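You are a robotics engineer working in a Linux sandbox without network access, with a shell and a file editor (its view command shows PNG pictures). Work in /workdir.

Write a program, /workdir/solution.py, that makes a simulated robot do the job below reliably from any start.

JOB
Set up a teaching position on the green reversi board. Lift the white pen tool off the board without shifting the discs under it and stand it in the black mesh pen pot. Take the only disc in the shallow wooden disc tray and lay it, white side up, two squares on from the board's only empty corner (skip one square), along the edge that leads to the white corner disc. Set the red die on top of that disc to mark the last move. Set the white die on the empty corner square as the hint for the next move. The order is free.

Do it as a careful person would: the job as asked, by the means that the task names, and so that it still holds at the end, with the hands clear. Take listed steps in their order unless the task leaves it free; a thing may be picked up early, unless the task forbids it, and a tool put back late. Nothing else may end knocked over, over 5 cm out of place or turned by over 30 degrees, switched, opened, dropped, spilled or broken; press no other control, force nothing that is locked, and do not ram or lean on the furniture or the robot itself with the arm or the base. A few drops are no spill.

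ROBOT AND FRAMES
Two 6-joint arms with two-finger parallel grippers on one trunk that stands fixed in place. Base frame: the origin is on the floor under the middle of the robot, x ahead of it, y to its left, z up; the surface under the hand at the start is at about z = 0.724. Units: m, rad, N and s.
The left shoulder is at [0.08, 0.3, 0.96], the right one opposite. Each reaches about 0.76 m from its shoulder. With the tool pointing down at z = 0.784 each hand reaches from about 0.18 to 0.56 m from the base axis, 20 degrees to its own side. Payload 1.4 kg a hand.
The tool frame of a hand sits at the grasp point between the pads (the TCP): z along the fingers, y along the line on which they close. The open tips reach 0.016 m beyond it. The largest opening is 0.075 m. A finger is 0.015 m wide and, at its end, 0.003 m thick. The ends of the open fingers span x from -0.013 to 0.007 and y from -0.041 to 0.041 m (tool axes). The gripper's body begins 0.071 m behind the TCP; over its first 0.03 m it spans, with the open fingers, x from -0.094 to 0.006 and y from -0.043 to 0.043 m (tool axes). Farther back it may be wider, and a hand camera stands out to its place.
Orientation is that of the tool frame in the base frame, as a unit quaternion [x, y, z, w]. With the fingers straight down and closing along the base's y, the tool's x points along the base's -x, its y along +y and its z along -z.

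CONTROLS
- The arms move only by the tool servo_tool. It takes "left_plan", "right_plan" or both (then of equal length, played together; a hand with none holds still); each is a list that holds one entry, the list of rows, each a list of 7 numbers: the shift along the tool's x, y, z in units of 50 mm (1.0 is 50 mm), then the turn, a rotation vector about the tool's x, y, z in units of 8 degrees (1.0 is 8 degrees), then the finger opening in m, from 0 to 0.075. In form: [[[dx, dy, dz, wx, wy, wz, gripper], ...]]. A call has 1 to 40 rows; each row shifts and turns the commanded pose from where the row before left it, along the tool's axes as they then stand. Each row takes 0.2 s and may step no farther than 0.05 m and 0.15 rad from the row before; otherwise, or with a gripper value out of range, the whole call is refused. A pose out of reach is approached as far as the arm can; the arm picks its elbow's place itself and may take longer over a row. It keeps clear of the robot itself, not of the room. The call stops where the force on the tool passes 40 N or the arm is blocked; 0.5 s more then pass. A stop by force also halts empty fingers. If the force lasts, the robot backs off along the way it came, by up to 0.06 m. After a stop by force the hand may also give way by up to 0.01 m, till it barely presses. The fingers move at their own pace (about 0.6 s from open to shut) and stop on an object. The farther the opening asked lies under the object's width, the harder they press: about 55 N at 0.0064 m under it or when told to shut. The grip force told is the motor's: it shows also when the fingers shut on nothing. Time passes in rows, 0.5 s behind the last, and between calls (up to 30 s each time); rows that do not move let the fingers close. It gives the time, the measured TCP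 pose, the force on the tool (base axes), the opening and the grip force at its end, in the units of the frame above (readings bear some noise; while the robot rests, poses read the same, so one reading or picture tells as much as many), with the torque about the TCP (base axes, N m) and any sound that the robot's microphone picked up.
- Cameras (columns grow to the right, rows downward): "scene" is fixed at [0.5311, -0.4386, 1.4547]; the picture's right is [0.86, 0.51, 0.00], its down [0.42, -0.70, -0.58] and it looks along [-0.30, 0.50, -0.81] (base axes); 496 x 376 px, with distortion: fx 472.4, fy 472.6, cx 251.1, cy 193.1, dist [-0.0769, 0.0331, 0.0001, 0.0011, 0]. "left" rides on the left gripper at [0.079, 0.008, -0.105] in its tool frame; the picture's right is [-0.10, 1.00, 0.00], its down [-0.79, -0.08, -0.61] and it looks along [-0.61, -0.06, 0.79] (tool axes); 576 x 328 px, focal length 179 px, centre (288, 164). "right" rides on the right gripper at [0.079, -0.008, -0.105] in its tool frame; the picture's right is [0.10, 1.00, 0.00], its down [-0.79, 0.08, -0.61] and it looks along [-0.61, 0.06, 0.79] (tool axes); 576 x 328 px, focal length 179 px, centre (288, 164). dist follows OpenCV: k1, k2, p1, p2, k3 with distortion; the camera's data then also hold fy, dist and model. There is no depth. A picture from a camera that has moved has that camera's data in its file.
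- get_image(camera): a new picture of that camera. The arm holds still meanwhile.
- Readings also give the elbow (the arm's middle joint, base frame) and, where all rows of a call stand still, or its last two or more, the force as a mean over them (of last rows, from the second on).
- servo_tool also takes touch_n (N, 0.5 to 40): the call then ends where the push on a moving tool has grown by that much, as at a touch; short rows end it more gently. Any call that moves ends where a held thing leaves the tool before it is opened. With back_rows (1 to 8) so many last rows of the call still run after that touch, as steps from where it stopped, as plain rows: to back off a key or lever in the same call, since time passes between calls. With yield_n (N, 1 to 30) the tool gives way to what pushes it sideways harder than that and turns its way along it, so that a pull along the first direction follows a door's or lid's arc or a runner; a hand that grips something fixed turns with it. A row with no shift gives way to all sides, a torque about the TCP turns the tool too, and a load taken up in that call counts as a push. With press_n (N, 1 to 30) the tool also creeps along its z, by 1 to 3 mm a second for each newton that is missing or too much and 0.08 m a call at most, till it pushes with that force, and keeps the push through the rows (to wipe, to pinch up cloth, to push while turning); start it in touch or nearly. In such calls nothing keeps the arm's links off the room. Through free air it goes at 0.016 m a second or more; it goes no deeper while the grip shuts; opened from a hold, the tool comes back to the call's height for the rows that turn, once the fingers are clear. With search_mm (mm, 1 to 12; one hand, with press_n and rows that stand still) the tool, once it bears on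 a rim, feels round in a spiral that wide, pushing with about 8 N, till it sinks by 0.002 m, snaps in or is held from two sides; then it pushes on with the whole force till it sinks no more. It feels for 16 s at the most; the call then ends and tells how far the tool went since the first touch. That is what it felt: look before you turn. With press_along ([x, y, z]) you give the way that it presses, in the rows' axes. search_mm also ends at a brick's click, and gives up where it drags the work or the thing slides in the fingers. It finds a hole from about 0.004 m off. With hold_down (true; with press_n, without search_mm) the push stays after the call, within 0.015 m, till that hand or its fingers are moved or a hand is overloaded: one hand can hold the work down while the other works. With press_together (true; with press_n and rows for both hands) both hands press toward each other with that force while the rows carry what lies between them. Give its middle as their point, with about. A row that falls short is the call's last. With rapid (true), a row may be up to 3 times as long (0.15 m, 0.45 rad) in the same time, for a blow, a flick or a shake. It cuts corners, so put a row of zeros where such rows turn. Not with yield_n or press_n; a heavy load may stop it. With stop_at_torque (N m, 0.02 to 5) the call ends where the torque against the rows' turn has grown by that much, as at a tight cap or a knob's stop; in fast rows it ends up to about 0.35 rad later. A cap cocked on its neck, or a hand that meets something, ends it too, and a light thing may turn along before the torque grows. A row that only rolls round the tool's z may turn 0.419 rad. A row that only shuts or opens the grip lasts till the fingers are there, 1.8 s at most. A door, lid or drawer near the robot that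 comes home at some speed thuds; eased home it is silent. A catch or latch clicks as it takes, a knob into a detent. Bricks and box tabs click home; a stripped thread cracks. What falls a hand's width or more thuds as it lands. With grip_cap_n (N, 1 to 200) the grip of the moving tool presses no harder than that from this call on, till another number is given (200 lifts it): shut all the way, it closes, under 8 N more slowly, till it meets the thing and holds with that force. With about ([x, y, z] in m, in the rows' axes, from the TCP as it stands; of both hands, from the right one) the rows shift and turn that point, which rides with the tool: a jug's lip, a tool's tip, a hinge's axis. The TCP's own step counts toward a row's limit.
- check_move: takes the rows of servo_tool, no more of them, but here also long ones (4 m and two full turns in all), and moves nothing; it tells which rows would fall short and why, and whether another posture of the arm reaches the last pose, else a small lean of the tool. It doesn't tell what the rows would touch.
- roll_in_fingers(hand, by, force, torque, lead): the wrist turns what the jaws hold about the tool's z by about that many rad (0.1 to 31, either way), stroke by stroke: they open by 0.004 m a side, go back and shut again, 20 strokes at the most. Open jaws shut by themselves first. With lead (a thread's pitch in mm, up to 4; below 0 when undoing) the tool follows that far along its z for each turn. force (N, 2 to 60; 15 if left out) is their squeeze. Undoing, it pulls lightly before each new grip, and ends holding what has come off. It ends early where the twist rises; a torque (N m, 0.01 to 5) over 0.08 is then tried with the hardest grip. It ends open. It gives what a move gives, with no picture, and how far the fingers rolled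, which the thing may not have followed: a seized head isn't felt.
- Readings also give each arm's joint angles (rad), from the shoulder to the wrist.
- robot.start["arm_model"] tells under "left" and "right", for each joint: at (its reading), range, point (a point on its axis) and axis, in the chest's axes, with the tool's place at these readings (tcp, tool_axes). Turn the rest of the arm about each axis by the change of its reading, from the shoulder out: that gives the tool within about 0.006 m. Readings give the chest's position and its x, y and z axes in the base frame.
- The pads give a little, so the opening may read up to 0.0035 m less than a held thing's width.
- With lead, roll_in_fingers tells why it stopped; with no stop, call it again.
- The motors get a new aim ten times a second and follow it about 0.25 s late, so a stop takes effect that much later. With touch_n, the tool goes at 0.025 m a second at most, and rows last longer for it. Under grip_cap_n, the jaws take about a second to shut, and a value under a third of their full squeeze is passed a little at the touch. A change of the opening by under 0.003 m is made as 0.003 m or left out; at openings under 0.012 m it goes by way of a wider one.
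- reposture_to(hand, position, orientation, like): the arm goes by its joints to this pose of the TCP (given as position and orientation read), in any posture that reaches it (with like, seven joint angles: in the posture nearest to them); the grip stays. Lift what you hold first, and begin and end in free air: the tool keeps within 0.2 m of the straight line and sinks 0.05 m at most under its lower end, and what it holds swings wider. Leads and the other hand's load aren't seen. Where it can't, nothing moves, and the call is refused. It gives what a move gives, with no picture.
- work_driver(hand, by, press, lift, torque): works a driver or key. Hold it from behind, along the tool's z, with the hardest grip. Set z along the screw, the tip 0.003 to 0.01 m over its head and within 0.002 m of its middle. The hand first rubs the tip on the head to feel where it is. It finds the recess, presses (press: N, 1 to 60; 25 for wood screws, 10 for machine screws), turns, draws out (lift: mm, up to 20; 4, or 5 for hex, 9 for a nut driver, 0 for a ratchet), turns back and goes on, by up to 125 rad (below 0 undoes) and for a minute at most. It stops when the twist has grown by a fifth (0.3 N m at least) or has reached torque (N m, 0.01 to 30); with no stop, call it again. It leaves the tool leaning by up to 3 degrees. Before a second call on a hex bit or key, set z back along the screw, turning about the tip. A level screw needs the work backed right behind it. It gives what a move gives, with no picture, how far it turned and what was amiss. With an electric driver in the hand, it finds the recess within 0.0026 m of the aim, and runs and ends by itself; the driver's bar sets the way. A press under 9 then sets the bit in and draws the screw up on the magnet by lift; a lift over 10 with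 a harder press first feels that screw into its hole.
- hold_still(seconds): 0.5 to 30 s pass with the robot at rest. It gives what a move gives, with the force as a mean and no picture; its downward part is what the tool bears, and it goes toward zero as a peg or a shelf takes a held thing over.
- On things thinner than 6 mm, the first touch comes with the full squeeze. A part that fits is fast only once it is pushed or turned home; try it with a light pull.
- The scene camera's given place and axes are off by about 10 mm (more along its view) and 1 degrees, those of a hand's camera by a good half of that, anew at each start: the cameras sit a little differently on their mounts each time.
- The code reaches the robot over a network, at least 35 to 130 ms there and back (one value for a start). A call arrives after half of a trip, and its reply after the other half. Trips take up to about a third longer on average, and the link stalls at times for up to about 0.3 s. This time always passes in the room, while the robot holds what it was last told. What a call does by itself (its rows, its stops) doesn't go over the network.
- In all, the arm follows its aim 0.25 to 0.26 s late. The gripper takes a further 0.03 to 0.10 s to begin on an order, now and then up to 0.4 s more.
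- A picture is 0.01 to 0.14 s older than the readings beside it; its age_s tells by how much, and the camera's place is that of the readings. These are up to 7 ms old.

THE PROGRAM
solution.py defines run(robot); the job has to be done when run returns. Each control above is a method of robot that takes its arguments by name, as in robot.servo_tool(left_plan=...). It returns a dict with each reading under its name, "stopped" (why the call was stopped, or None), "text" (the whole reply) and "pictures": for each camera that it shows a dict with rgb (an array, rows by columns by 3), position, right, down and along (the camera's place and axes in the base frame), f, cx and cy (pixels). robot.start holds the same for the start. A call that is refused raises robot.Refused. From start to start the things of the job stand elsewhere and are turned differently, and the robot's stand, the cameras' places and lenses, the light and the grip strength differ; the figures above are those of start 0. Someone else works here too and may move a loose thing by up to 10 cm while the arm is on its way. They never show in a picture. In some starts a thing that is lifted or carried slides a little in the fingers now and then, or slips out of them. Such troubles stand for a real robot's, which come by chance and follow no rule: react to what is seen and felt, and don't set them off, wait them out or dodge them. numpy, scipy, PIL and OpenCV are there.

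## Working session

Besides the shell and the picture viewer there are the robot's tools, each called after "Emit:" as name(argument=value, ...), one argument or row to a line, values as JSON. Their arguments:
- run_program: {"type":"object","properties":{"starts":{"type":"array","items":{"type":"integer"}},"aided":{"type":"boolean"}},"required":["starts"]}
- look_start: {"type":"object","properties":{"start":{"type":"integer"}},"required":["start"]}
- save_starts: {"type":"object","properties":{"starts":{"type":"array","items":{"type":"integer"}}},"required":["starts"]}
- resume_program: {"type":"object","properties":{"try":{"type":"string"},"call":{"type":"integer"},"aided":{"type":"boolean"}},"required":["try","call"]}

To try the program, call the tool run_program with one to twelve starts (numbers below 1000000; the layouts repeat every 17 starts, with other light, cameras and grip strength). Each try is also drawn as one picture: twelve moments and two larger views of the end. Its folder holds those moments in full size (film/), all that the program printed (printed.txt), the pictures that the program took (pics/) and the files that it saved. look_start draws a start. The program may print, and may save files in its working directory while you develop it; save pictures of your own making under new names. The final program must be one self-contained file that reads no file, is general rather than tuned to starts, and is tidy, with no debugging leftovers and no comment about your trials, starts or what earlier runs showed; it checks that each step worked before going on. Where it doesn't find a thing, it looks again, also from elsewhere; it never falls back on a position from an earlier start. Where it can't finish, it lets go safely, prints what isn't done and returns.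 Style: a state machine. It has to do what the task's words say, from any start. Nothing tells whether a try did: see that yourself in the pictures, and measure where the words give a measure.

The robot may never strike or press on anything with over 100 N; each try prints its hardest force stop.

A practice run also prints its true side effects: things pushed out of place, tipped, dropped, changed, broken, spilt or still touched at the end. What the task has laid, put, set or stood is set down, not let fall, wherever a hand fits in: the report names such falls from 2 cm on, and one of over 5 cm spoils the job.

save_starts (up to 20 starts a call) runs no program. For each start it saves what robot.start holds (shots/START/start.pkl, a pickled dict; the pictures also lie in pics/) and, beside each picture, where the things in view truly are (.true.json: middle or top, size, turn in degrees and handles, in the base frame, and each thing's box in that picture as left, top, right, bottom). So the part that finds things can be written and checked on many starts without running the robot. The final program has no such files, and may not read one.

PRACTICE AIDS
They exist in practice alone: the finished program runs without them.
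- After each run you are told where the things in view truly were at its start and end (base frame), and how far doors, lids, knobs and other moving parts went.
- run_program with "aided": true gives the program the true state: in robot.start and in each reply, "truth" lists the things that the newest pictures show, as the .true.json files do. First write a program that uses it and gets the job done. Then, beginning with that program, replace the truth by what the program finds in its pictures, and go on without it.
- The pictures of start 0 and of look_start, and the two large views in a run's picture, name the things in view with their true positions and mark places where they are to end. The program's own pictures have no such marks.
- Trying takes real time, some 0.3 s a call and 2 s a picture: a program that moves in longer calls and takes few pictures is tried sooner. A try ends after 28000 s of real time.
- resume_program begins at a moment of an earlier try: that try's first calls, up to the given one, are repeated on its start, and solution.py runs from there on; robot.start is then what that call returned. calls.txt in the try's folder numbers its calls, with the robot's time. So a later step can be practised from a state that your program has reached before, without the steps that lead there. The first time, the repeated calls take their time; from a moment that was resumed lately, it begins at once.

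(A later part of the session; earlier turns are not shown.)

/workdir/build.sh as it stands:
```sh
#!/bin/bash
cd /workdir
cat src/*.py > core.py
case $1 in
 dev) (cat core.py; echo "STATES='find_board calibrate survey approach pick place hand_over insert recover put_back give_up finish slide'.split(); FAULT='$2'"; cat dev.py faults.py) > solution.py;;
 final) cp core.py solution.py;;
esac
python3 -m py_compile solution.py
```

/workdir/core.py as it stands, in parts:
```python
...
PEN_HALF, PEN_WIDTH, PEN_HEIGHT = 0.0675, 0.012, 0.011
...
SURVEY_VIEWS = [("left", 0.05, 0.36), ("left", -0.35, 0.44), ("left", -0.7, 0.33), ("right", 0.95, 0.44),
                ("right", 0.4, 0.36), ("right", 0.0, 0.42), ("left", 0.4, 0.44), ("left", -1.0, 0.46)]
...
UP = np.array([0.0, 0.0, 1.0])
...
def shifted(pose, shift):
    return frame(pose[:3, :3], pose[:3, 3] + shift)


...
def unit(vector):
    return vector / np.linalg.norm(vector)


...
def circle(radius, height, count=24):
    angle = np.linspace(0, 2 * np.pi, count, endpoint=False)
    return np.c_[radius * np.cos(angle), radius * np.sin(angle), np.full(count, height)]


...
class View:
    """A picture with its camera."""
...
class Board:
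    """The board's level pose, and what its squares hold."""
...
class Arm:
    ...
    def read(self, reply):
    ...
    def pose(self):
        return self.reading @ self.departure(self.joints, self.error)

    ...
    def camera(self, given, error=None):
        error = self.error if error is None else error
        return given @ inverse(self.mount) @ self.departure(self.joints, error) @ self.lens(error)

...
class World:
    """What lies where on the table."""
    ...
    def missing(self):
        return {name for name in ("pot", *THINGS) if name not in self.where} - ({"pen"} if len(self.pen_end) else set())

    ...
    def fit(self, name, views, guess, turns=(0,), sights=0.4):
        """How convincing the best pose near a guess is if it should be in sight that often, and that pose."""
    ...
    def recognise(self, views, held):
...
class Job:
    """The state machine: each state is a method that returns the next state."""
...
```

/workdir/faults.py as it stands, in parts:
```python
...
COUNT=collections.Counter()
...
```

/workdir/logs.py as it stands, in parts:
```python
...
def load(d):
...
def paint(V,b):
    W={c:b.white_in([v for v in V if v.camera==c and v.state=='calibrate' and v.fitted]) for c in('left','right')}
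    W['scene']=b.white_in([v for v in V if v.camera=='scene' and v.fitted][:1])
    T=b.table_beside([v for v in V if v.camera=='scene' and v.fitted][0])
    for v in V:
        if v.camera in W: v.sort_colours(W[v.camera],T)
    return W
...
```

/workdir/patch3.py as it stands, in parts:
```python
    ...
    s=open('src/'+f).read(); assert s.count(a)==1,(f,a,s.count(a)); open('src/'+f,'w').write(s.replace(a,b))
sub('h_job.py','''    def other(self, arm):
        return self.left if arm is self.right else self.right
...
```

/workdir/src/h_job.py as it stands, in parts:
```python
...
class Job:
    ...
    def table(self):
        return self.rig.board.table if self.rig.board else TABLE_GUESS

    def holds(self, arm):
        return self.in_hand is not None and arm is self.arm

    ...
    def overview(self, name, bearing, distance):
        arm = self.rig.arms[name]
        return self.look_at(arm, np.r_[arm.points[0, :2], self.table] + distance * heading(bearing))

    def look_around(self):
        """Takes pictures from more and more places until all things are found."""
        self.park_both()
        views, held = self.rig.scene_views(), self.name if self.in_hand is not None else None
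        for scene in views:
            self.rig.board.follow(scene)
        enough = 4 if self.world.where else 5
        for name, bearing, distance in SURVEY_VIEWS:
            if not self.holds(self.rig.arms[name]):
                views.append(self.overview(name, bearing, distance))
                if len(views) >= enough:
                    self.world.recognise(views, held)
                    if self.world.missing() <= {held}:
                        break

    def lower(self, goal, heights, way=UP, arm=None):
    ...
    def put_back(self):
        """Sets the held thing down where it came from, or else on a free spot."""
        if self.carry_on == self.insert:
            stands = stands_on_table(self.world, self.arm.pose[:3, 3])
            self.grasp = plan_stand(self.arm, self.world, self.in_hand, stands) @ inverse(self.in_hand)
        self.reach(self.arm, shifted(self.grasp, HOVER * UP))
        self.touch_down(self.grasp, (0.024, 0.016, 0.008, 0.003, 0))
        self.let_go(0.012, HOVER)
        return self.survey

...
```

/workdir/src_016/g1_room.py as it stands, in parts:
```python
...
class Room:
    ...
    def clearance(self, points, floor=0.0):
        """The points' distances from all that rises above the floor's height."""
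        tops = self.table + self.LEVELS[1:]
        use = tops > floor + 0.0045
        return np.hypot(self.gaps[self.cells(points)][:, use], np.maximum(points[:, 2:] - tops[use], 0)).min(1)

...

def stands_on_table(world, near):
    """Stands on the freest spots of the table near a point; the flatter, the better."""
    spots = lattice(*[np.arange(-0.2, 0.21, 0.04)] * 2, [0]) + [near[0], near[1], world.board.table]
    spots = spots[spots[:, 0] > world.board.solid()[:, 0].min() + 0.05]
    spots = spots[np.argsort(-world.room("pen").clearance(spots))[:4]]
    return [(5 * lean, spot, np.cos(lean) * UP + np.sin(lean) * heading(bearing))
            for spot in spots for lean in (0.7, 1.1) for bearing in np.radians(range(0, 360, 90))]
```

Emit:
run_program(
  starts=[131,133],
  aided=true,
)

```text
start 131: the program ran to its end; ended at 793 s after 410 calls; force stops 0; side effects: pen tool on the floor; picture: runs/020_start131/film.png
truly, at the start (base frame, m): pen tool middle [0.469, -0.211, 0.76], turned -90.0 degrees; pen pot top [0.53, 0.29, 0.728], turned -90.0 degrees; reversi disc middle [0.44, 0.15, 0.733], turned -90.0 degrees; board square a six top [0.507, -0.043, 0.748], turned -90.0 degrees; dice middle [0.578, 0.157, 0.732], turned -69.0 degrees; dice middle [0.527, 0.032, 0.732], turned -105.0 degrees; board square a eight top [0.423, -0.043, 0.748], turned -90.0 degrees; reversi disc middle [0.425, -0.339, 0.751], turned 88.0 degrees; reversi disc middle [0.423, -0.294, 0.751], turned 51.0 degrees; reversi disc middle [0.466, -0.34, 0.751], turned -77.0 degrees; disc tray middle [0.44, 0.15, 0.733], turned -90.0 degrees; reversi disc middle [0.421, -0.253, 0.751], turned -23.0 degrees; reversi disc middle [0.465, -0.297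, 0.751], turned 14.0 degrees; reversi disc middle [0.51, -0.337, 0.751], turned -114.0 degrees; reversi disc middle [0.467, -0.251, 0.751], turned -134.0 degrees; pencil middle [0.547, 0.29, 0.801], turned -90.0 degrees
truly, at the end (base frame, m): pen pot top [0.53, 0.29, 0.728], turned -90.0 degrees; reversi disc middle [0.508, -0.043, 0.751], turned -19.0 degrees; board square a six top [0.507, -0.043, 0.748], turned -90.0 degrees; dice middle [0.508, -0.043, 0.762], turned -126.0 degrees; dice middle [0.422, -0.043, 0.756], turned -91.0 degrees; board square a eight top [0.423, -0.043, 0.748], turned -90.0 degrees; reversi disc middle [0.425, -0.339, 0.751], turned 88.0 degrees; reversi disc middle [0.423, -0.294, 0.751], turned 51.0 degrees; reversi disc middle [0.466, -0.34, 0.751], turned -77.0 degrees; reversi disc middle [0.421, -0.253, 0.751], turned -23.0 degrees; reversi disc middle [0.465, -0.297, 0.751], turned 14.0 degrees; reversi disc middle [0.424, -0.21, 0.751], turned -60.0 degrees; reversi disc middle [0.467, -0.251, 0.751], turned -134.0 degrees; reversi disc middle [0.51, -0.337, 0.751], turned -114.0 degrees; reversi disc middle [0.507, -0.295, 0.751], turned -97.0 degrees; pencil middle [0.547, 0.29, 0.801], turned -90.0 degrees
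truly, parts that move: tablet power key slides from 0 (shut) to 1 (open) mm: -0 at the start, -0 to -0 on the way, -0 at the end
Trouble: injected before set_down.
Trouble: injected before set_down.
Trouble: injected before set_down.
Trouble: injected before set_down.
Trouble: injected before set_down.
Trouble: injected before set_down.
Trouble: injected before taking.
Trouble: injected before taking.
Trouble: injected before taking.
Trouble: injected in the mouth.
Trouble: injected in the mouth.
Trouble: injected in the mouth.
Not done: pen.

start 133: the program ran to its end; ended at 781 s after 428 calls; force stops 0; side effects: none; picture: runs/020_start133/film.png
truly, at the start (base frame, m): pen tool middle [0.419, -0.211, 0.76], turned -90.0 degrees; pen pot top [0.48, 0.29, 0.728], turned -90.0 degrees; reversi disc middle [0.39, 0.15, 0.733], turned -90.0 degrees; board square a six top [0.457, -0.043, 0.748], turned -90.0 degrees; dice middle [0.5, 0.21, 0.732], turned 30.0 degrees; dice middle [0.552, 0.176, 0.732], turned -7.0 degrees; board square a eight top [0.373, -0.043, 0.748], turned -90.0 degrees; disc tray middle [0.39, 0.15, 0.733], turned -90.0 degrees; pencil middle [0.497, 0.29, 0.801], turned -90.0 degrees; pen pot middle [0.48, 0.29, 0.773], turned -90.0 degrees; reversi disc middle [0.375, -0.339, 0.751], turned 88.0 degrees; reversi disc middle [0.416, -0.34, 0.751], turned -77.0 degrees; reversi disc middle [0.373, -0.294, 0.751], turned 51.0 degrees; reversi disc middle [0.415, -0.297, 0.751], turned 14.0 degrees; reversi disc middle [0.371, -0.253, 0.751], turned -23.0 degrees; reversi disc middle [0.46, -0.337, 0.751], turned -114.0 degrees
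truly, at the end (base frame, m): pen tool middle [0.406, 0.527, 0.735], turned -32.0 degrees; pen pot top [0.48, 0.29, 0.728], turned -90.0 degrees; reversi disc middle [0.456, -0.044, 0.751], turned -91.0 degrees; board square a six top [0.457, -0.043, 0.748], turned -90.0 degrees; dice middle [0.457, -0.046, 0.762], turned -42.0 degrees; dice middle [0.373, -0.044, 0.756], turned 10.0 degrees; board square a eight top [0.373, -0.043, 0.748], turned -90.0 degrees; reversi disc middle [0.375, -0.339, 0.751], turned 88.0 degrees; reversi disc middle [0.373, -0.294, 0.751], turned 51.0 degrees; reversi disc middle [0.416, -0.34, 0.751], turned -77.0 degrees; reversi disc middle [0.371, -0.253, 0.751], turned -23.0 degrees; reversi disc middle [0.415, -0.297, 0.751], turned 14.0 degrees; reversi disc middle [0.417, -0.251, 0.751], turned -134.0 degrees; reversi disc middle [0.374, -0.21, 0.751], turned -60.0 degrees; reversi disc middle [0.46, -0.337, 0.751], turned -114.0 degrees; pencil middle [0.497, 0.29, 0.801], turned -90.0 degrees
Trouble: the disc isn't where it was.
Trouble: injected before set_down.
Trouble: injected before set_down.
Trouble: injected before set_down.
Trouble: injected before taking.
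Trouble: injected before taking.
Trouble: injected before taking.
Trouble: injected in the mouth.
Trouble: injected in the mouth.
Trouble: injected in the mouth.
Trouble: injected before set_down.
Trouble: injected before set_down.
Trouble: injected before set_down.
Trouble: the pen is out of reach.
Trouble: the pen is out of reach.
Trouble: the pen is out of reach.
Not done: pen.
```

```bash
cd /workdir; cat > patch4.py <<'E'
def sub(f,a,b):
    s=open('src/'+f).read(); assert s.count(a)==1,(f,a,s.count(a)); open('src/'+f,'w').write(s.replace(a,b))
s=open('src/g1_room.py').read()
a=s.index('def stands_on_table')
open('src/g1_room.py','w').write(s[:a]+'''def stands_on_table(world, table):
    """Stands from which the pen sinks on to a free stretch amid these points of the table; the flatter, the better."""
    room, stands = world.room("pen"), []
    for middle, way in itertools.product(table[::7], circle(1, 0, 8)):
        stretch = middle + np.linspace(-PEN_HALF, PEN_HALF, 12)[:, None] * way
        if cdist(stretch, table).min(1).max() < 0.01:
            stands.append((100 * room.clearance(stretch).min(), stretch[0], way))
    return [(rating - rise, foot, unit(way + rise * UP))
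            for rating, foot, way in sorted(stands, key=lambda stand: -stand[0])[:16] for rise in (0.6, 1.2)]


''')
sub('h_job.py','stands_on_table(self.world, self.arm.pose[:3, 3])','stands_on_table(self.world, self.rig.bare_table)')
E
python3 patch4.py && ./build.sh dev "insert"; tail -c 200 src/g1_room.py | cat -A | tail -4;  awk '/== put_back pen/{p++} p==2' runs/020_start131/trace.txt | head -12 | cut -c1-150
```

```text
    return [(rating - rise, foot, unit(way + rise * UP))$
            for rating, foot, way in sorted(stands, key=lambda stand: -stand[0])[:16] for rise in (0.6, 1.2)]$
$
$
== put_back pen cpu 55 call 381
   [382] t726 left 38 rows to [329.9 500.9 828.6] err [-0.3 -0.3 -3. ] F [-0.7  0.1  2.2] open 10.6
   [383] t727 left 2 rows to [329.1 500.  814.5] err [-0.9 -2.4 -1.8] F [-0.3 -0.6  2.5] open 10.6
   [384] t728 left 1 rows to [330.1 502.6 809.7] err [0.5 0.4 1.5] F [0.2 0.1 2.4] open 10.6
   [385] t730 left 1 rows to [328.5 501.4 799. ] err [-1.  -0.8 -0.8] F [-0.6 -0.7  3. ] open 10.6
   [386] t731 left 1 rows to [332.3 506.6 797.2] err [3.2 3.5 2. ] F [-1.5  0.   3.4] open 10.6
   [387] t732 left 1 rows to [331.9 506.5 796.1] err [2.7 3.4 3.8] F [-0.6  0.5  2. ] open 10.6
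   [388] text ['heard: thud, thud']
   [389] t735 left 5 rows to [329.6 502.9 834.6] err [ 0.5 -0.3  1.9] F [ 1.5  1.2 -6.7] open 23.7
== survey pen cpu 57 call 389
   [390] t742 left 29 rows to [262.4 385.8 989.3] err [ 0.   0.3 -2.9] F [-2.5 -1.  -0.9] open 23.7
   [391] look scene fit True
```

Emit:
run_program(
  starts=[131,134],
  aided=true,
)

```text
start 131: the program ran to its end; ended at 452 s after 243 calls; force stops 0; side effects: none; picture: runs/021_start131/film.png
truly, at the start (base frame, m): pen tool middle [0.469, -0.211, 0.76], turned -90.0 degrees; pen pot top [0.53, 0.29, 0.728], turned -90.0 degrees; reversi disc middle [0.44, 0.15, 0.733], turned -90.0 degrees; board square a six top [0.507, -0.043, 0.748], turned -90.0 degrees; dice middle [0.578, 0.157, 0.732], turned -69.0 degrees; dice middle [0.527, 0.032, 0.732], turned -105.0 degrees; board square a eight top [0.423, -0.043, 0.748], turned -90.0 degrees; reversi disc middle [0.425, -0.339, 0.751], turned 88.0 degrees; reversi disc middle [0.423, -0.294, 0.751], turned 51.0 degrees; reversi disc middle [0.466, -0.34, 0.751], turned -77.0 degrees; disc tray middle [0.44, 0.15, 0.733], turned -90.0 degrees; reversi disc middle [0.421, -0.253, 0.751], turned -23.0 degrees; reversi disc middle [0.465, -0.297, 0.751], turned 14.0 degrees; reversi disc middle [0.51, -0.337, 0.751], turned -114.0 degrees; reversi disc middle [0.467, -0.251, 0.751], turned -134.0 degrees; pencil middle [0.547, 0.29, 0.801], turned -90.0 degrees
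truly, at the end (base frame, m): pen tool middle [0.623, 0.061, 0.73], turned 44.0 degrees; pen pot top [0.53, 0.29, 0.728], turned -90.0 degrees; reversi disc middle [0.509, -0.04, 0.751], turned -39.0 degrees; board square a six top [0.507, -0.043, 0.748], turned -90.0 degrees; dice middle [0.511, -0.042, 0.762], turned -126.0 degrees; dice middle [0.422, -0.042, 0.756], turned -92.0 degrees; board square a eight top [0.423, -0.043, 0.748], turned -90.0 degrees; reversi disc middle [0.425, -0.339, 0.751], turned 88.0 degrees; reversi disc middle [0.424, -0.294, 0.751], turned 51.0 degrees; reversi disc middle [0.466, -0.34, 0.751], turned -77.0 degrees; reversi disc middle [0.421, -0.253, 0.751], turned -23.0 degrees; reversi disc middle [0.465, -0.297, 0.751], turned 14.0 degrees; reversi disc middle [0.424, -0.211, 0.751], turned -60.0 degrees; reversi disc middle [0.467, -0.251, 0.751], turned -134.0 degrees; reversi disc middle [0.51, -0.337, 0.751], turned -114.0 degrees; pencil middle [0.547, 0.29, 0.801], turned -90.0 degrees
truly, parts that move: tablet power key slides from 0 (shut) to 1 (open) mm: -0 at the start, -0 to -0 on the way, -0 at the end; tablet volume plus key slides from 0 (shut) to 1 (open) mm: -0 at the start, -0 to -0 on the way, -0 at the end; tablet volume minus key slides from 0 (shut) to 1 (open) mm: -0 at the start, -0 to -0 on the way, -0 at the end
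Trouble: the red die isn't where it was.
Trouble: injected in the mouth.
Trouble: injected in the mouth.
Trouble: injected in the mouth.
Trouble: the pen is out of reach.
Trouble: the pen is out of reach.
Trouble: the pen is out of reach.
Trouble: the pen is out of reach.
Not done: pen.

start 134: the program ran to its end; ended at 474 s after 260 calls; force stops 0; side effects: none; picture: runs/021_start134/film.png
truly, at the start (base frame, m): pen tool middle [0.419, -0.161, 0.76], turned -90.0 degrees; pen pot top [0.48, 0.34, 0.728], turned -90.0 degrees; reversi disc middle [0.39, 0.2, 0.733], turned -90.0 degrees; board square a six top [0.457, 0.007, 0.748], turned -90.0 degrees; dice middle [0.533, 0.113, 0.732], turned 38.0 degrees; dice middle [0.502, 0.247, 0.732], turned 142.0 degrees; board square a eight top [0.373, 0.007, 0.748], turned -90.0 degrees; reversi disc middle [0.372, -0.079, 0.751], turned 78.0 degrees; reversi disc middle [0.415, -0.033, 0.751], turned 179.0 degrees; reversi disc middle [0.371, -0.118, 0.751], turned -171.0 degrees; reversi disc middle [0.413, -0.077, 0.751], turned -70.0 degrees; pencil middle [0.497, 0.34, 0.801], turned -90.0 degrees; disc tray middle [0.39, 0.2, 0.733], turned -90.0 degrees; reversi disc middle [0.414, -0.12, 0.751], turned 41.0 degrees; reversi disc middle [0.374, -0.16, 0.751], turned -60.0 degrees; pen pot middle [0.48, 0.34, 0.773], turned -90.0 degrees
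truly, at the end (base frame, m): pen tool middle [0.592, 0.111, 0.735], turned 51.0 degrees; pen pot top [0.48, 0.34, 0.728], turned -90.0 degrees; reversi disc middle [0.456, 0.006, 0.751], turned -148.0 degrees; board square a six top [0.457, 0.007, 0.748], turned -90.0 degrees; dice middle [0.454, 0.008, 0.762], turned 52.0 degrees; dice middle [0.373, 0.005, 0.756], turned 107.0 degrees; board square a eight top [0.373, 0.007, 0.748], turned -90.0 degrees; reversi disc middle [0.375, -0.289, 0.751], turned 88.0 degrees; reversi disc middle [0.373, -0.244, 0.751], turned 51.0 degrees; reversi disc middle [0.416, -0.29, 0.751], turned -77.0 degrees; pencil middle [0.497, 0.34, 0.801], turned -90.0 degrees; reversi disc middle [0.415, -0.247, 0.751], turned 14.0 degrees; pen pot middle [0.48, 0.34, 0.773], turned -90.0 degrees; reversi disc middle [0.371, -0.203, 0.751], turned -23.0 degrees; reversi disc middle [0.46, -0.287, 0.751], turned -114.0 degrees; reversi disc middle [0.417, -0.201, 0.751], turned -134.0 degrees
truly, parts that move: tablet volume plus key slides from 0 (shut) to 1 (open) mm: -0 at the start, -0 to -0 on the way, -0 at the end; tablet power key slides from 0 (shut) to 1 (open) mm: -0 at the start, -0 to -0 on the way, -0 at the end
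Trouble: injected in the mouth.
Trouble: injected in the mouth.
Trouble: injected in the mouth.
Trouble: the pen is out of reach.
Trouble: the pen is out of reach.
Trouble: the pen is out of reach.
Trouble: the pen is out of reach.
Not done: pen.
```

```bash
cd /workdir; cat >> faults.py <<'E'
if 'potshift' in FAULT:
    _in=Job.insert
    def ins(self):
        if COUNT['ps']<1:
            COUNT['ps']+=1; self.world.where['pot']=shifted(self.world.where['pot'],[-0.03,0.03,0])
        return _in(self)
    Job.insert=ins
E
./build.sh dev "noscene potshift"
```

```text
(no output)
```

Emit:
run_program(
  starts=[131,132,135],
  aided=true,
)

```text
start 131: the program ran to its end; ended at 515 s after 261 calls; force stops 0; side effects: none; picture: runs/022_start131/film.png
truly, at the start (base frame, m): pen tool middle [0.469, -0.211, 0.76], turned -90.0 degrees; pen pot top [0.53, 0.29, 0.728], turned -90.0 degrees; reversi disc middle [0.44, 0.15, 0.733], turned -90.0 degrees; board square a six top [0.507, -0.043, 0.748], turned -90.0 degrees; dice middle [0.578, 0.157, 0.732], turned -69.0 degrees; dice middle [0.527, 0.032, 0.732], turned -105.0 degrees; board square a eight top [0.423, -0.043, 0.748], turned -90.0 degrees; reversi disc middle [0.425, -0.339, 0.751], turned 88.0 degrees; reversi disc middle [0.423, -0.294, 0.751], turned 51.0 degrees; reversi disc middle [0.466, -0.34, 0.751], turned -77.0 degrees; disc tray middle [0.44, 0.15, 0.733], turned -90.0 degrees; reversi disc middle [0.421, -0.253, 0.751], turned -23.0 degrees; reversi disc middle [0.465, -0.297, 0.751], turned 14.0 degrees; reversi disc middle [0.51, -0.337, 0.751], turned -114.0 degrees; reversi disc middle [0.467, -0.251, 0.751], turned -134.0 degrees; pencil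 middle [0.547, 0.29, 0.801], turned -90.0 degrees
truly, at the end (base frame, m): pen tool middle [0.544, 0.106, 0.73], turned -44.0 degrees; pen pot top [0.53, 0.29, 0.728], turned -90.0 degrees; reversi disc middle [0.508, -0.042, 0.751], turned -58.0 degrees; board square a six top [0.507, -0.043, 0.748], turned -90.0 degrees; dice middle [0.51, -0.043, 0.762], turned -36.0 degrees; dice middle [0.422, -0.046, 0.756], turned -74.0 degrees; board square a eight top [0.423, -0.043, 0.748], turned -90.0 degrees; reversi disc middle [0.425, -0.339, 0.751], turned 88.0 degrees; reversi disc middle [0.423, -0.294, 0.751], turned 51.0 degrees; reversi disc middle [0.466, -0.34, 0.751], turned -77.0 degrees; reversi disc middle [0.421, -0.253, 0.751], turned -23.0 degrees; reversi disc middle [0.465, -0.297, 0.751], turned 14.0 degrees; pencil middle [0.547, 0.29, 0.801], turned -90.0 degrees; reversi disc middle [0.424, -0.21, 0.751], turned -60.0 degrees; reversi disc middle [0.467, -0.251, 0.751], turned -134.0 degrees; reversi disc middle [0.51, -0.337, 0.751], turned -114.0 degrees
truly, parts that move: tablet power key slides from 0 (shut) to 1 (open) mm: -0 at the start, -0 to -0 on the way, -0 at the end; tablet volume plus key slides from 0 (shut) to 1 (open) mm: -0 at the start, -0 to -0 on the way, -0 at the end
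Trouble: the board isn't in view.
Trouble: the red die isn't where it was.
Trouble: the pot isn't where it was.
Trouble: the pot isn't where it was.
Trouble: the pot isn't where it was.
Trouble: the pen is out of reach.
Trouble: the pen is out of reach.
Trouble: the pen is out of reach.
Trouble: the pen is out of reach.
Not done: pen.

start 132: the program ran to its end; ended at 510 s after 246 calls; force stops 0; side effects: none; picture: runs/022_start132/film.png
truly, at the start (base frame, m): pen tool middle [0.469, -0.261, 0.76], turned -90.0 degrees; pen pot top [0.53, 0.24, 0.728], turned -90.0 degrees; reversi disc middle [0.44, 0.1, 0.733], turned -90.0 degrees; board square a six top [0.507, -0.093, 0.748], turned -90.0 degrees; dice middle [0.572, 0.087, 0.732], turned 50.0 degrees; dice middle [0.522, 0.156, 0.732], turned -110.0 degrees; board square a eight top [0.423, -0.093, 0.748], turned -90.0 degrees; disc tray middle [0.44, 0.1, 0.733], turned -90.0 degrees; reversi disc middle [0.425, -0.389, 0.751], turned 88.0 degrees; reversi disc middle [0.423, -0.344, 0.751], turned 51.0 degrees; pencil middle [0.547, 0.24, 0.801], turned -90.0 degrees; reversi disc middle [0.466, -0.39, 0.751], turned -77.0 degrees; reversi disc middle [0.421, -0.303, 0.751], turned -23.0 degrees; pen pot middle [0.53, 0.24, 0.773], turned -90.0 degrees; reversi disc middle [0.465, -0.347, 0.751], turned 14.0 degrees; reversi disc middle [0.424, -0.26, 0.751], turned -60.0 degrees
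truly, at the end (base frame, m): pen tool middle [0.55, 0.029, 0.73], turned -87.0 degrees; pen pot top [0.53, 0.24, 0.728], turned -90.0 degrees; reversi disc middle [0.505, -0.09, 0.751], turned -27.0 degrees; board square a six top [0.507, -0.093, 0.748], turned -90.0 degrees; dice middle [0.506, -0.09, 0.762], turned 49.0 degrees; dice middle [0.424, -0.094, 0.756], turned -168.0 degrees; board square a eight top [0.423, -0.093, 0.748], turned -90.0 degrees; reversi disc middle [0.425, -0.389, 0.751], turned 88.0 degrees; reversi disc middle [0.423, -0.344, 0.751], turned 51.0 degrees; reversi disc middle [0.421, -0.303, 0.751], turned -23.0 degrees; reversi disc middle [0.466, -0.39, 0.751], turned -77.0 degrees; reversi disc middle [0.424, -0.26, 0.751], turned -60.0 degrees; reversi disc middle [0.465, -0.347, 0.751], turned 14.0 degrees; reversi disc middle [0.467, -0.301, 0.751], turned -134.0 degrees; reversi disc middle [0.42, -0.218, 0.751], turned -171.0 degrees; reversi disc middle [0.465, -0.259, 0.751], turned 115.0 degrees
Trouble: the board isn't in view.
Trouble: the pot isn't where it was.
Trouble: the pot isn't where it was.
Trouble: the pot isn't where it was.
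Trouble: the pen is out of reach.
Trouble: the pen is out of reach.
Trouble: the pen is out of reach.
Trouble: the pen is out of reach.
Not done: pen.

start 135: the program ran to its end; ended at 499 s after 250 calls; force stops 0; side effects: none; picture: runs/022_start135/film.png
truly, at the start (base frame, m): pen tool middle [0.419, -0.261, 0.76], turned -90.0 degrees; pen pot top [0.48, 0.24, 0.728], turned -90.0 degrees; reversi disc middle [0.39, 0.1, 0.733], turned -90.0 degrees; board square a six top [0.457, -0.093, 0.748], turned -90.0 degrees; dice middle [0.554, 0.083, 0.732], turned -1.0 degrees; dice middle [0.513, -0.014, 0.732], turned 160.0 degrees; board square a eight top [0.373, -0.093, 0.748], turned -90.0 degrees; reversi disc middle [0.372, -0.179, 0.751], turned 78.0 degrees; reversi disc middle [0.415, -0.133, 0.751], turned 179.0 degrees; reversi disc middle [0.413, -0.176, 0.751], turned -70.0 degrees; reversi disc middle [0.371, -0.218, 0.751], turned -171.0 degrees; reversi disc middle [0.414, -0.22, 0.751], turned 41.0 degrees; reversi disc middle [0.457, -0.176, 0.751], turned 142.0 degrees; reversi disc middle [0.374, -0.26, 0.751], turned -60.0 degrees; disc tray middle [0.39, 0.1, 0.733], turned -90.0 degrees; reversi disc middle [0.461, -0.218, 0.751], turned -144.0 degrees
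truly, at the end (base frame, m): pen tool middle [0.48, 0.244, 0.788], turned 15.0 degrees; pen pot top [0.48, 0.24, 0.728], turned -90.0 degrees; reversi disc middle [0.456, -0.091, 0.751], turned -3.0 degrees; board square a six top [0.457, -0.093, 0.748], turned -90.0 degrees; dice middle [0.457, -0.093, 0.762], turned -46.0 degrees; dice middle [0.372, -0.094, 0.756], turned -168.0 degrees; board square a eight top [0.373, -0.093, 0.748], turned -90.0 degrees; reversi disc middle [0.375, -0.389, 0.751], turned 88.0 degrees; reversi disc middle [0.373, -0.344, 0.751], turned 51.0 degrees; reversi disc middle [0.371, -0.303, 0.751], turned -23.0 degrees; reversi disc middle [0.416, -0.39, 0.751], turned -77.0 degrees; reversi disc middle [0.415, -0.347, 0.751], turned 14.0 degrees; reversi disc middle [0.374, -0.26, 0.751], turned -60.0 degrees; reversi disc middle [0.417, -0.301, 0.751], turned -134.0 degrees; reversi disc middle [0.37, -0.218, 0.751], turned -171.0 degrees; reversi disc middle [0.415, -0.259, 0.751], turned 115.0 degrees
Trouble: the board isn't in view.
Trouble: the pot isn't where it was.
Trouble: the pot isn't where it was.
Trouble: the pot isn't where it was.
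The position is set up.
```

```bash
cd /workdir; for s in 131 132 135; do echo "#### $s"; awk '/== hand_over/{p=1} p' runs/022_start$s/trace.txt | grep 'fit pot\|recognise\|==\|Trouble' | cut -c1-130 | head -24; done
```

```text
#### 131
== hand_over pen cpu 23 call 168
== insert pen cpu 24 call 179
   [182] fit pot q 0.68 moved [ -6.8 -19.2   0. ]
Trouble: the pot isn't where it was.
== recover pen cpu 25 call 182
== insert pen cpu 25 call 189
   [192] fit pot q 0.94 moved [ 23.1 -28.7   0. ]
Trouble: the pot isn't where it was.
== recover pen cpu 26 call 192
== insert pen cpu 26 call 199
   [202] fit pot q 0.93 moved [ 22.5 -28.3   0. ]
Trouble: the pot isn't where it was.
== recover pen cpu 27 call 202
== put_back pen cpu 27 call 202
== survey pen cpu 29 call 210
   [220] recognise 4 tray e[-0.9  1.3  0. ] pot e[-3.   0.6  0. ] bottle [639.7 186.6 706.7] red die e[ 1.1 -0.2  0.3] pen e[ 0.2 
== approach pen cpu 32 call 220
Trouble: the pen is out of reach.
== recover pen cpu 32 call 220
== survey pen cpu 32 call 220
   [230] recognise 4 tray e[-1.1  1.3  0. ] pot e[-2.7  0.5  0. ] bottle [639.7 186.  706.7] red die e[ 1.2 -0.3  0.3] pen e[ 0.1 
== approach pen cpu 34 call 230
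Trouble: the pen is out of reach.
== recover pen cpu 34 call 230
#### 132
== hand_over pen cpu 19 call 152
== insert pen cpu 20 call 163
   [166] fit pot q 0.55 moved [-15.6 -16.2   0. ]
Trouble: the pot isn't where it was.
== recover pen cpu 20 call 166
== insert pen cpu 21 call 173
   [176] fit pot q 0.94 moved [ 25.5 -28.6   0. ]
Trouble: the pot isn't where it was.
== recover pen cpu 22 call 176
== insert pen cpu 22 call 183
   [186] fit pot q 0.93 moved [ 24. -28.   0.]
Trouble: the pot isn't where it was.
== recover pen cpu 23 call 186
== put_back pen cpu 23 call 186
== survey pen cpu 25 call 195
   [205] recognise 4 tray e[-1.   1.9  0. ] pot e[-3.1  1.6  0. ] bottle [655.3 122.9 724.1] red die e[ 1.5 -1.2  0.3] pen e[-1.7 
== approach pen cpu 27 call 205
Trouble: the pen is out of reach.
== recover pen cpu 28 call 205
== survey pen cpu 28 call 205
   [215] recognise 4 tray e[-1.2  1.8  0. ] pot e[-2.2  1.5  0. ] bottle [655.9 123.  724.1] red die e[ 1.4 -0.7  0.3] pen e[-1.6 
== approach pen cpu 30 call 215
Trouble: the pen is out of reach.
== recover pen cpu 30 call 215
#### 135
== hand_over pen cpu 19 call 150
== insert pen cpu 20 call 161
   [164] fit pot q 0.56 moved [ -8.7 -18.5   0. ]
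Trouble: the pot isn't where it was.
== recover pen cpu 21 call 164
== insert pen cpu 21 call 171
   [174] fit pot q 0.57 moved [-12.7 -18.4   0. ]
Trouble: the pot isn't where it was.
== recover pen cpu 22 call 174
== insert pen cpu 22 call 181
   [184] fit pot q 0.58 moved [-11.5 -17.7   0. ]
Trouble: the pot isn't where it was.
== recover pen cpu 23 call 184
== put_back pen cpu 23 call 184
== survey pen cpu 25 call 192
   [202] recognise 4 tray e[-0.3  1.7  0. ] pot e[-2.2  1.9  0. ] bottle [603.5 133.  732.7] red die e[ 1.1 -0.3  0.3] pen e[ 6.1 
== approach pen cpu 27 call 202
== pick pen cpu 28 call 207
== hand_over pen cpu 28 call 212
== insert pen cpu 29 call 224
   [227] fit pot q 0.65 moved [ 7.  -1.6  0. ]
== survey pen cpu 30 call 239
   [249] recognise 4 tray e[-0.3  1.9  0. ] pot e[-2.4  1.8  0. ] bottle [603.8 133.3 732.7] red die e[ 1.  -0.5  0.3] pen ? disc 
== finish pen cpu 32 call 249
```

```bash
cd /workdir; cat > an56.py <<'E'
from logs import *
import logs
for d in ['runs/020_start131','runs/020_start133','runs/021_start131','runs/021_start134']:
    V,b,_=load_any(d); paint(V,b)
    R=[v for v in V if v.state=='recover' and v.name=='pen' and v.arm=='left' and v.in_hand is not None][:4]
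    for use in (R,R[1:]):
        w=World(b); T=R[0].truth
        w.recognise(use,'pen')
        print(d,[v.camera[0] for v in use],{n:np.round((w.where[n]-T[n])[:2,3]*1e3) for n in w.where if n in T},'missing',w.missing(),'q pot %.2f'%w.fit('pot',use,T['pot'],(0,),1.4)[0])
E
cat >> logs.py <<'E'

def load_any(d):
    L=pickle.load(open(d+'/log.pkl','rb')); b=Board(L['board']['pose']); b.__dict__.update(L['board']); V=[]
    for e in L['views']:
        v=View(e['pic']); v.__dict__.update({k:x for k,x in e.items() if k not in('pic','hidden')})
        v.hidden=np.unpackbits(e['hidden']).reshape(v.size[::-1])>0; V.append(v)
    return V,b,L['arms']
E
python3 an56.py
```

```text
runs/020_start131 ['s', 'r', 'r', 'r'] {'pot': array([ 0., -1.]), 'tray': array([-1.,  0.]), 'red die': array([2., 3.]), 'disc': array([0., 0.]), 'white die': array([ 0., -0.])} missing {'pen'} q pot 0.88
runs/020_start131 ['r', 'r', 'r'] {'pot': array([-1., -3.]), 'tray': array([-1.,  0.]), 'red die': array([3., 6.]), 'disc': array([0., 0.]), 'white die': array([ 0., -0.])} missing {'pen'} q pot 0.83
runs/020_start133 ['s', 'r', 'r', 'r'] {'pot': array([ 1., -2.]), 'tray': array([-1.,  1.]), 'red die': array([-0.,  0.]), 'disc': array([ 0., -1.]), 'white die': array([1., 0.])} missing {'pen'} q pot 0.90
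runs/020_start133 ['r', 'r', 'r'] {'pot': array([ 0., -2.]), 'tray': array([-1.,  1.]), 'red die': array([1., 1.]), 'disc': array([ 0., -0.]), 'white die': array([1., 0.])} missing {'pen'} q pot 0.89
runs/021_start131 ['s', 'r', 'r', 'r'] {'pot': array([-0., -1.]), 'tray': array([-1.,  0.]), 'red die': array([2., 3.]), 'disc': array([1., 0.]), 'white die': array([1., 0.])} missing {'pen'} q pot 0.87
runs/021_start131 ['r', 'r', 'r'] {'pot': array([-1., -3.]), 'tray': array([-1.,  0.]), 'red die': array([3., 5.]), 'disc': array([0., 0.]), 'white die': array([1., 0.])} missing {'pen'} q pot 0.82
runs/021_start134 ['s', 'r', 'r', 'r'] {'pot': array([ 2., -1.]), 'tray': array([-1., -2.]), 'red die': array([1., 3.]), 'disc': array([ 1., -1.]), 'white die': array([1., 1.])} missing {'pen'} q pot 0.94
runs/021_start134 ['r', 'r', 'r'] {'pot': array([ 2., -1.]), 'tray': array([-2., -2.]), 'red die': array([3., 6.]), 'disc': array([ 1., -1.]), 'white die': array([1., 1.])} missing {'pen'} q pot 0.91
```

```bash
cd /workdir; cat > patch5.py <<'E'
def sub(f,a,b):
    s=open('src/'+f).read(); assert s.count(a)==1,(f,a,s.count(a)); open('src/'+f,'w').write(s.replace(a,b))
sub('h_job.py','''        enough = 4 if self.world.where else 5
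        for name, bearing, distance in SURVEY_VIEWS:
            if not self.holds(self.rig.arms[name]):
                views.append(self.overview(name, bearing, distance))
                if len(views) >= enough:
                    self.world.recognise(views, held)
                    if self.world.missing() <= {held}:
                        break
''','''        outlooks = [outlook for outlook in SURVEY_VIEWS if not self.holds(self.rig.arms[outlook[0]])]
        for count, outlook in enumerate(outlooks, 1):
            views.append(self.overview(*outlook))
            if count >= (3 if self.world.placed else 4) or count == len(outlooks):
                self.world.recognise(views, held)
                if self.world.missing() <= {held}:
                    break
''')
E
python3 patch5.py && ./build.sh dev ""
```

```text
(no output)
```

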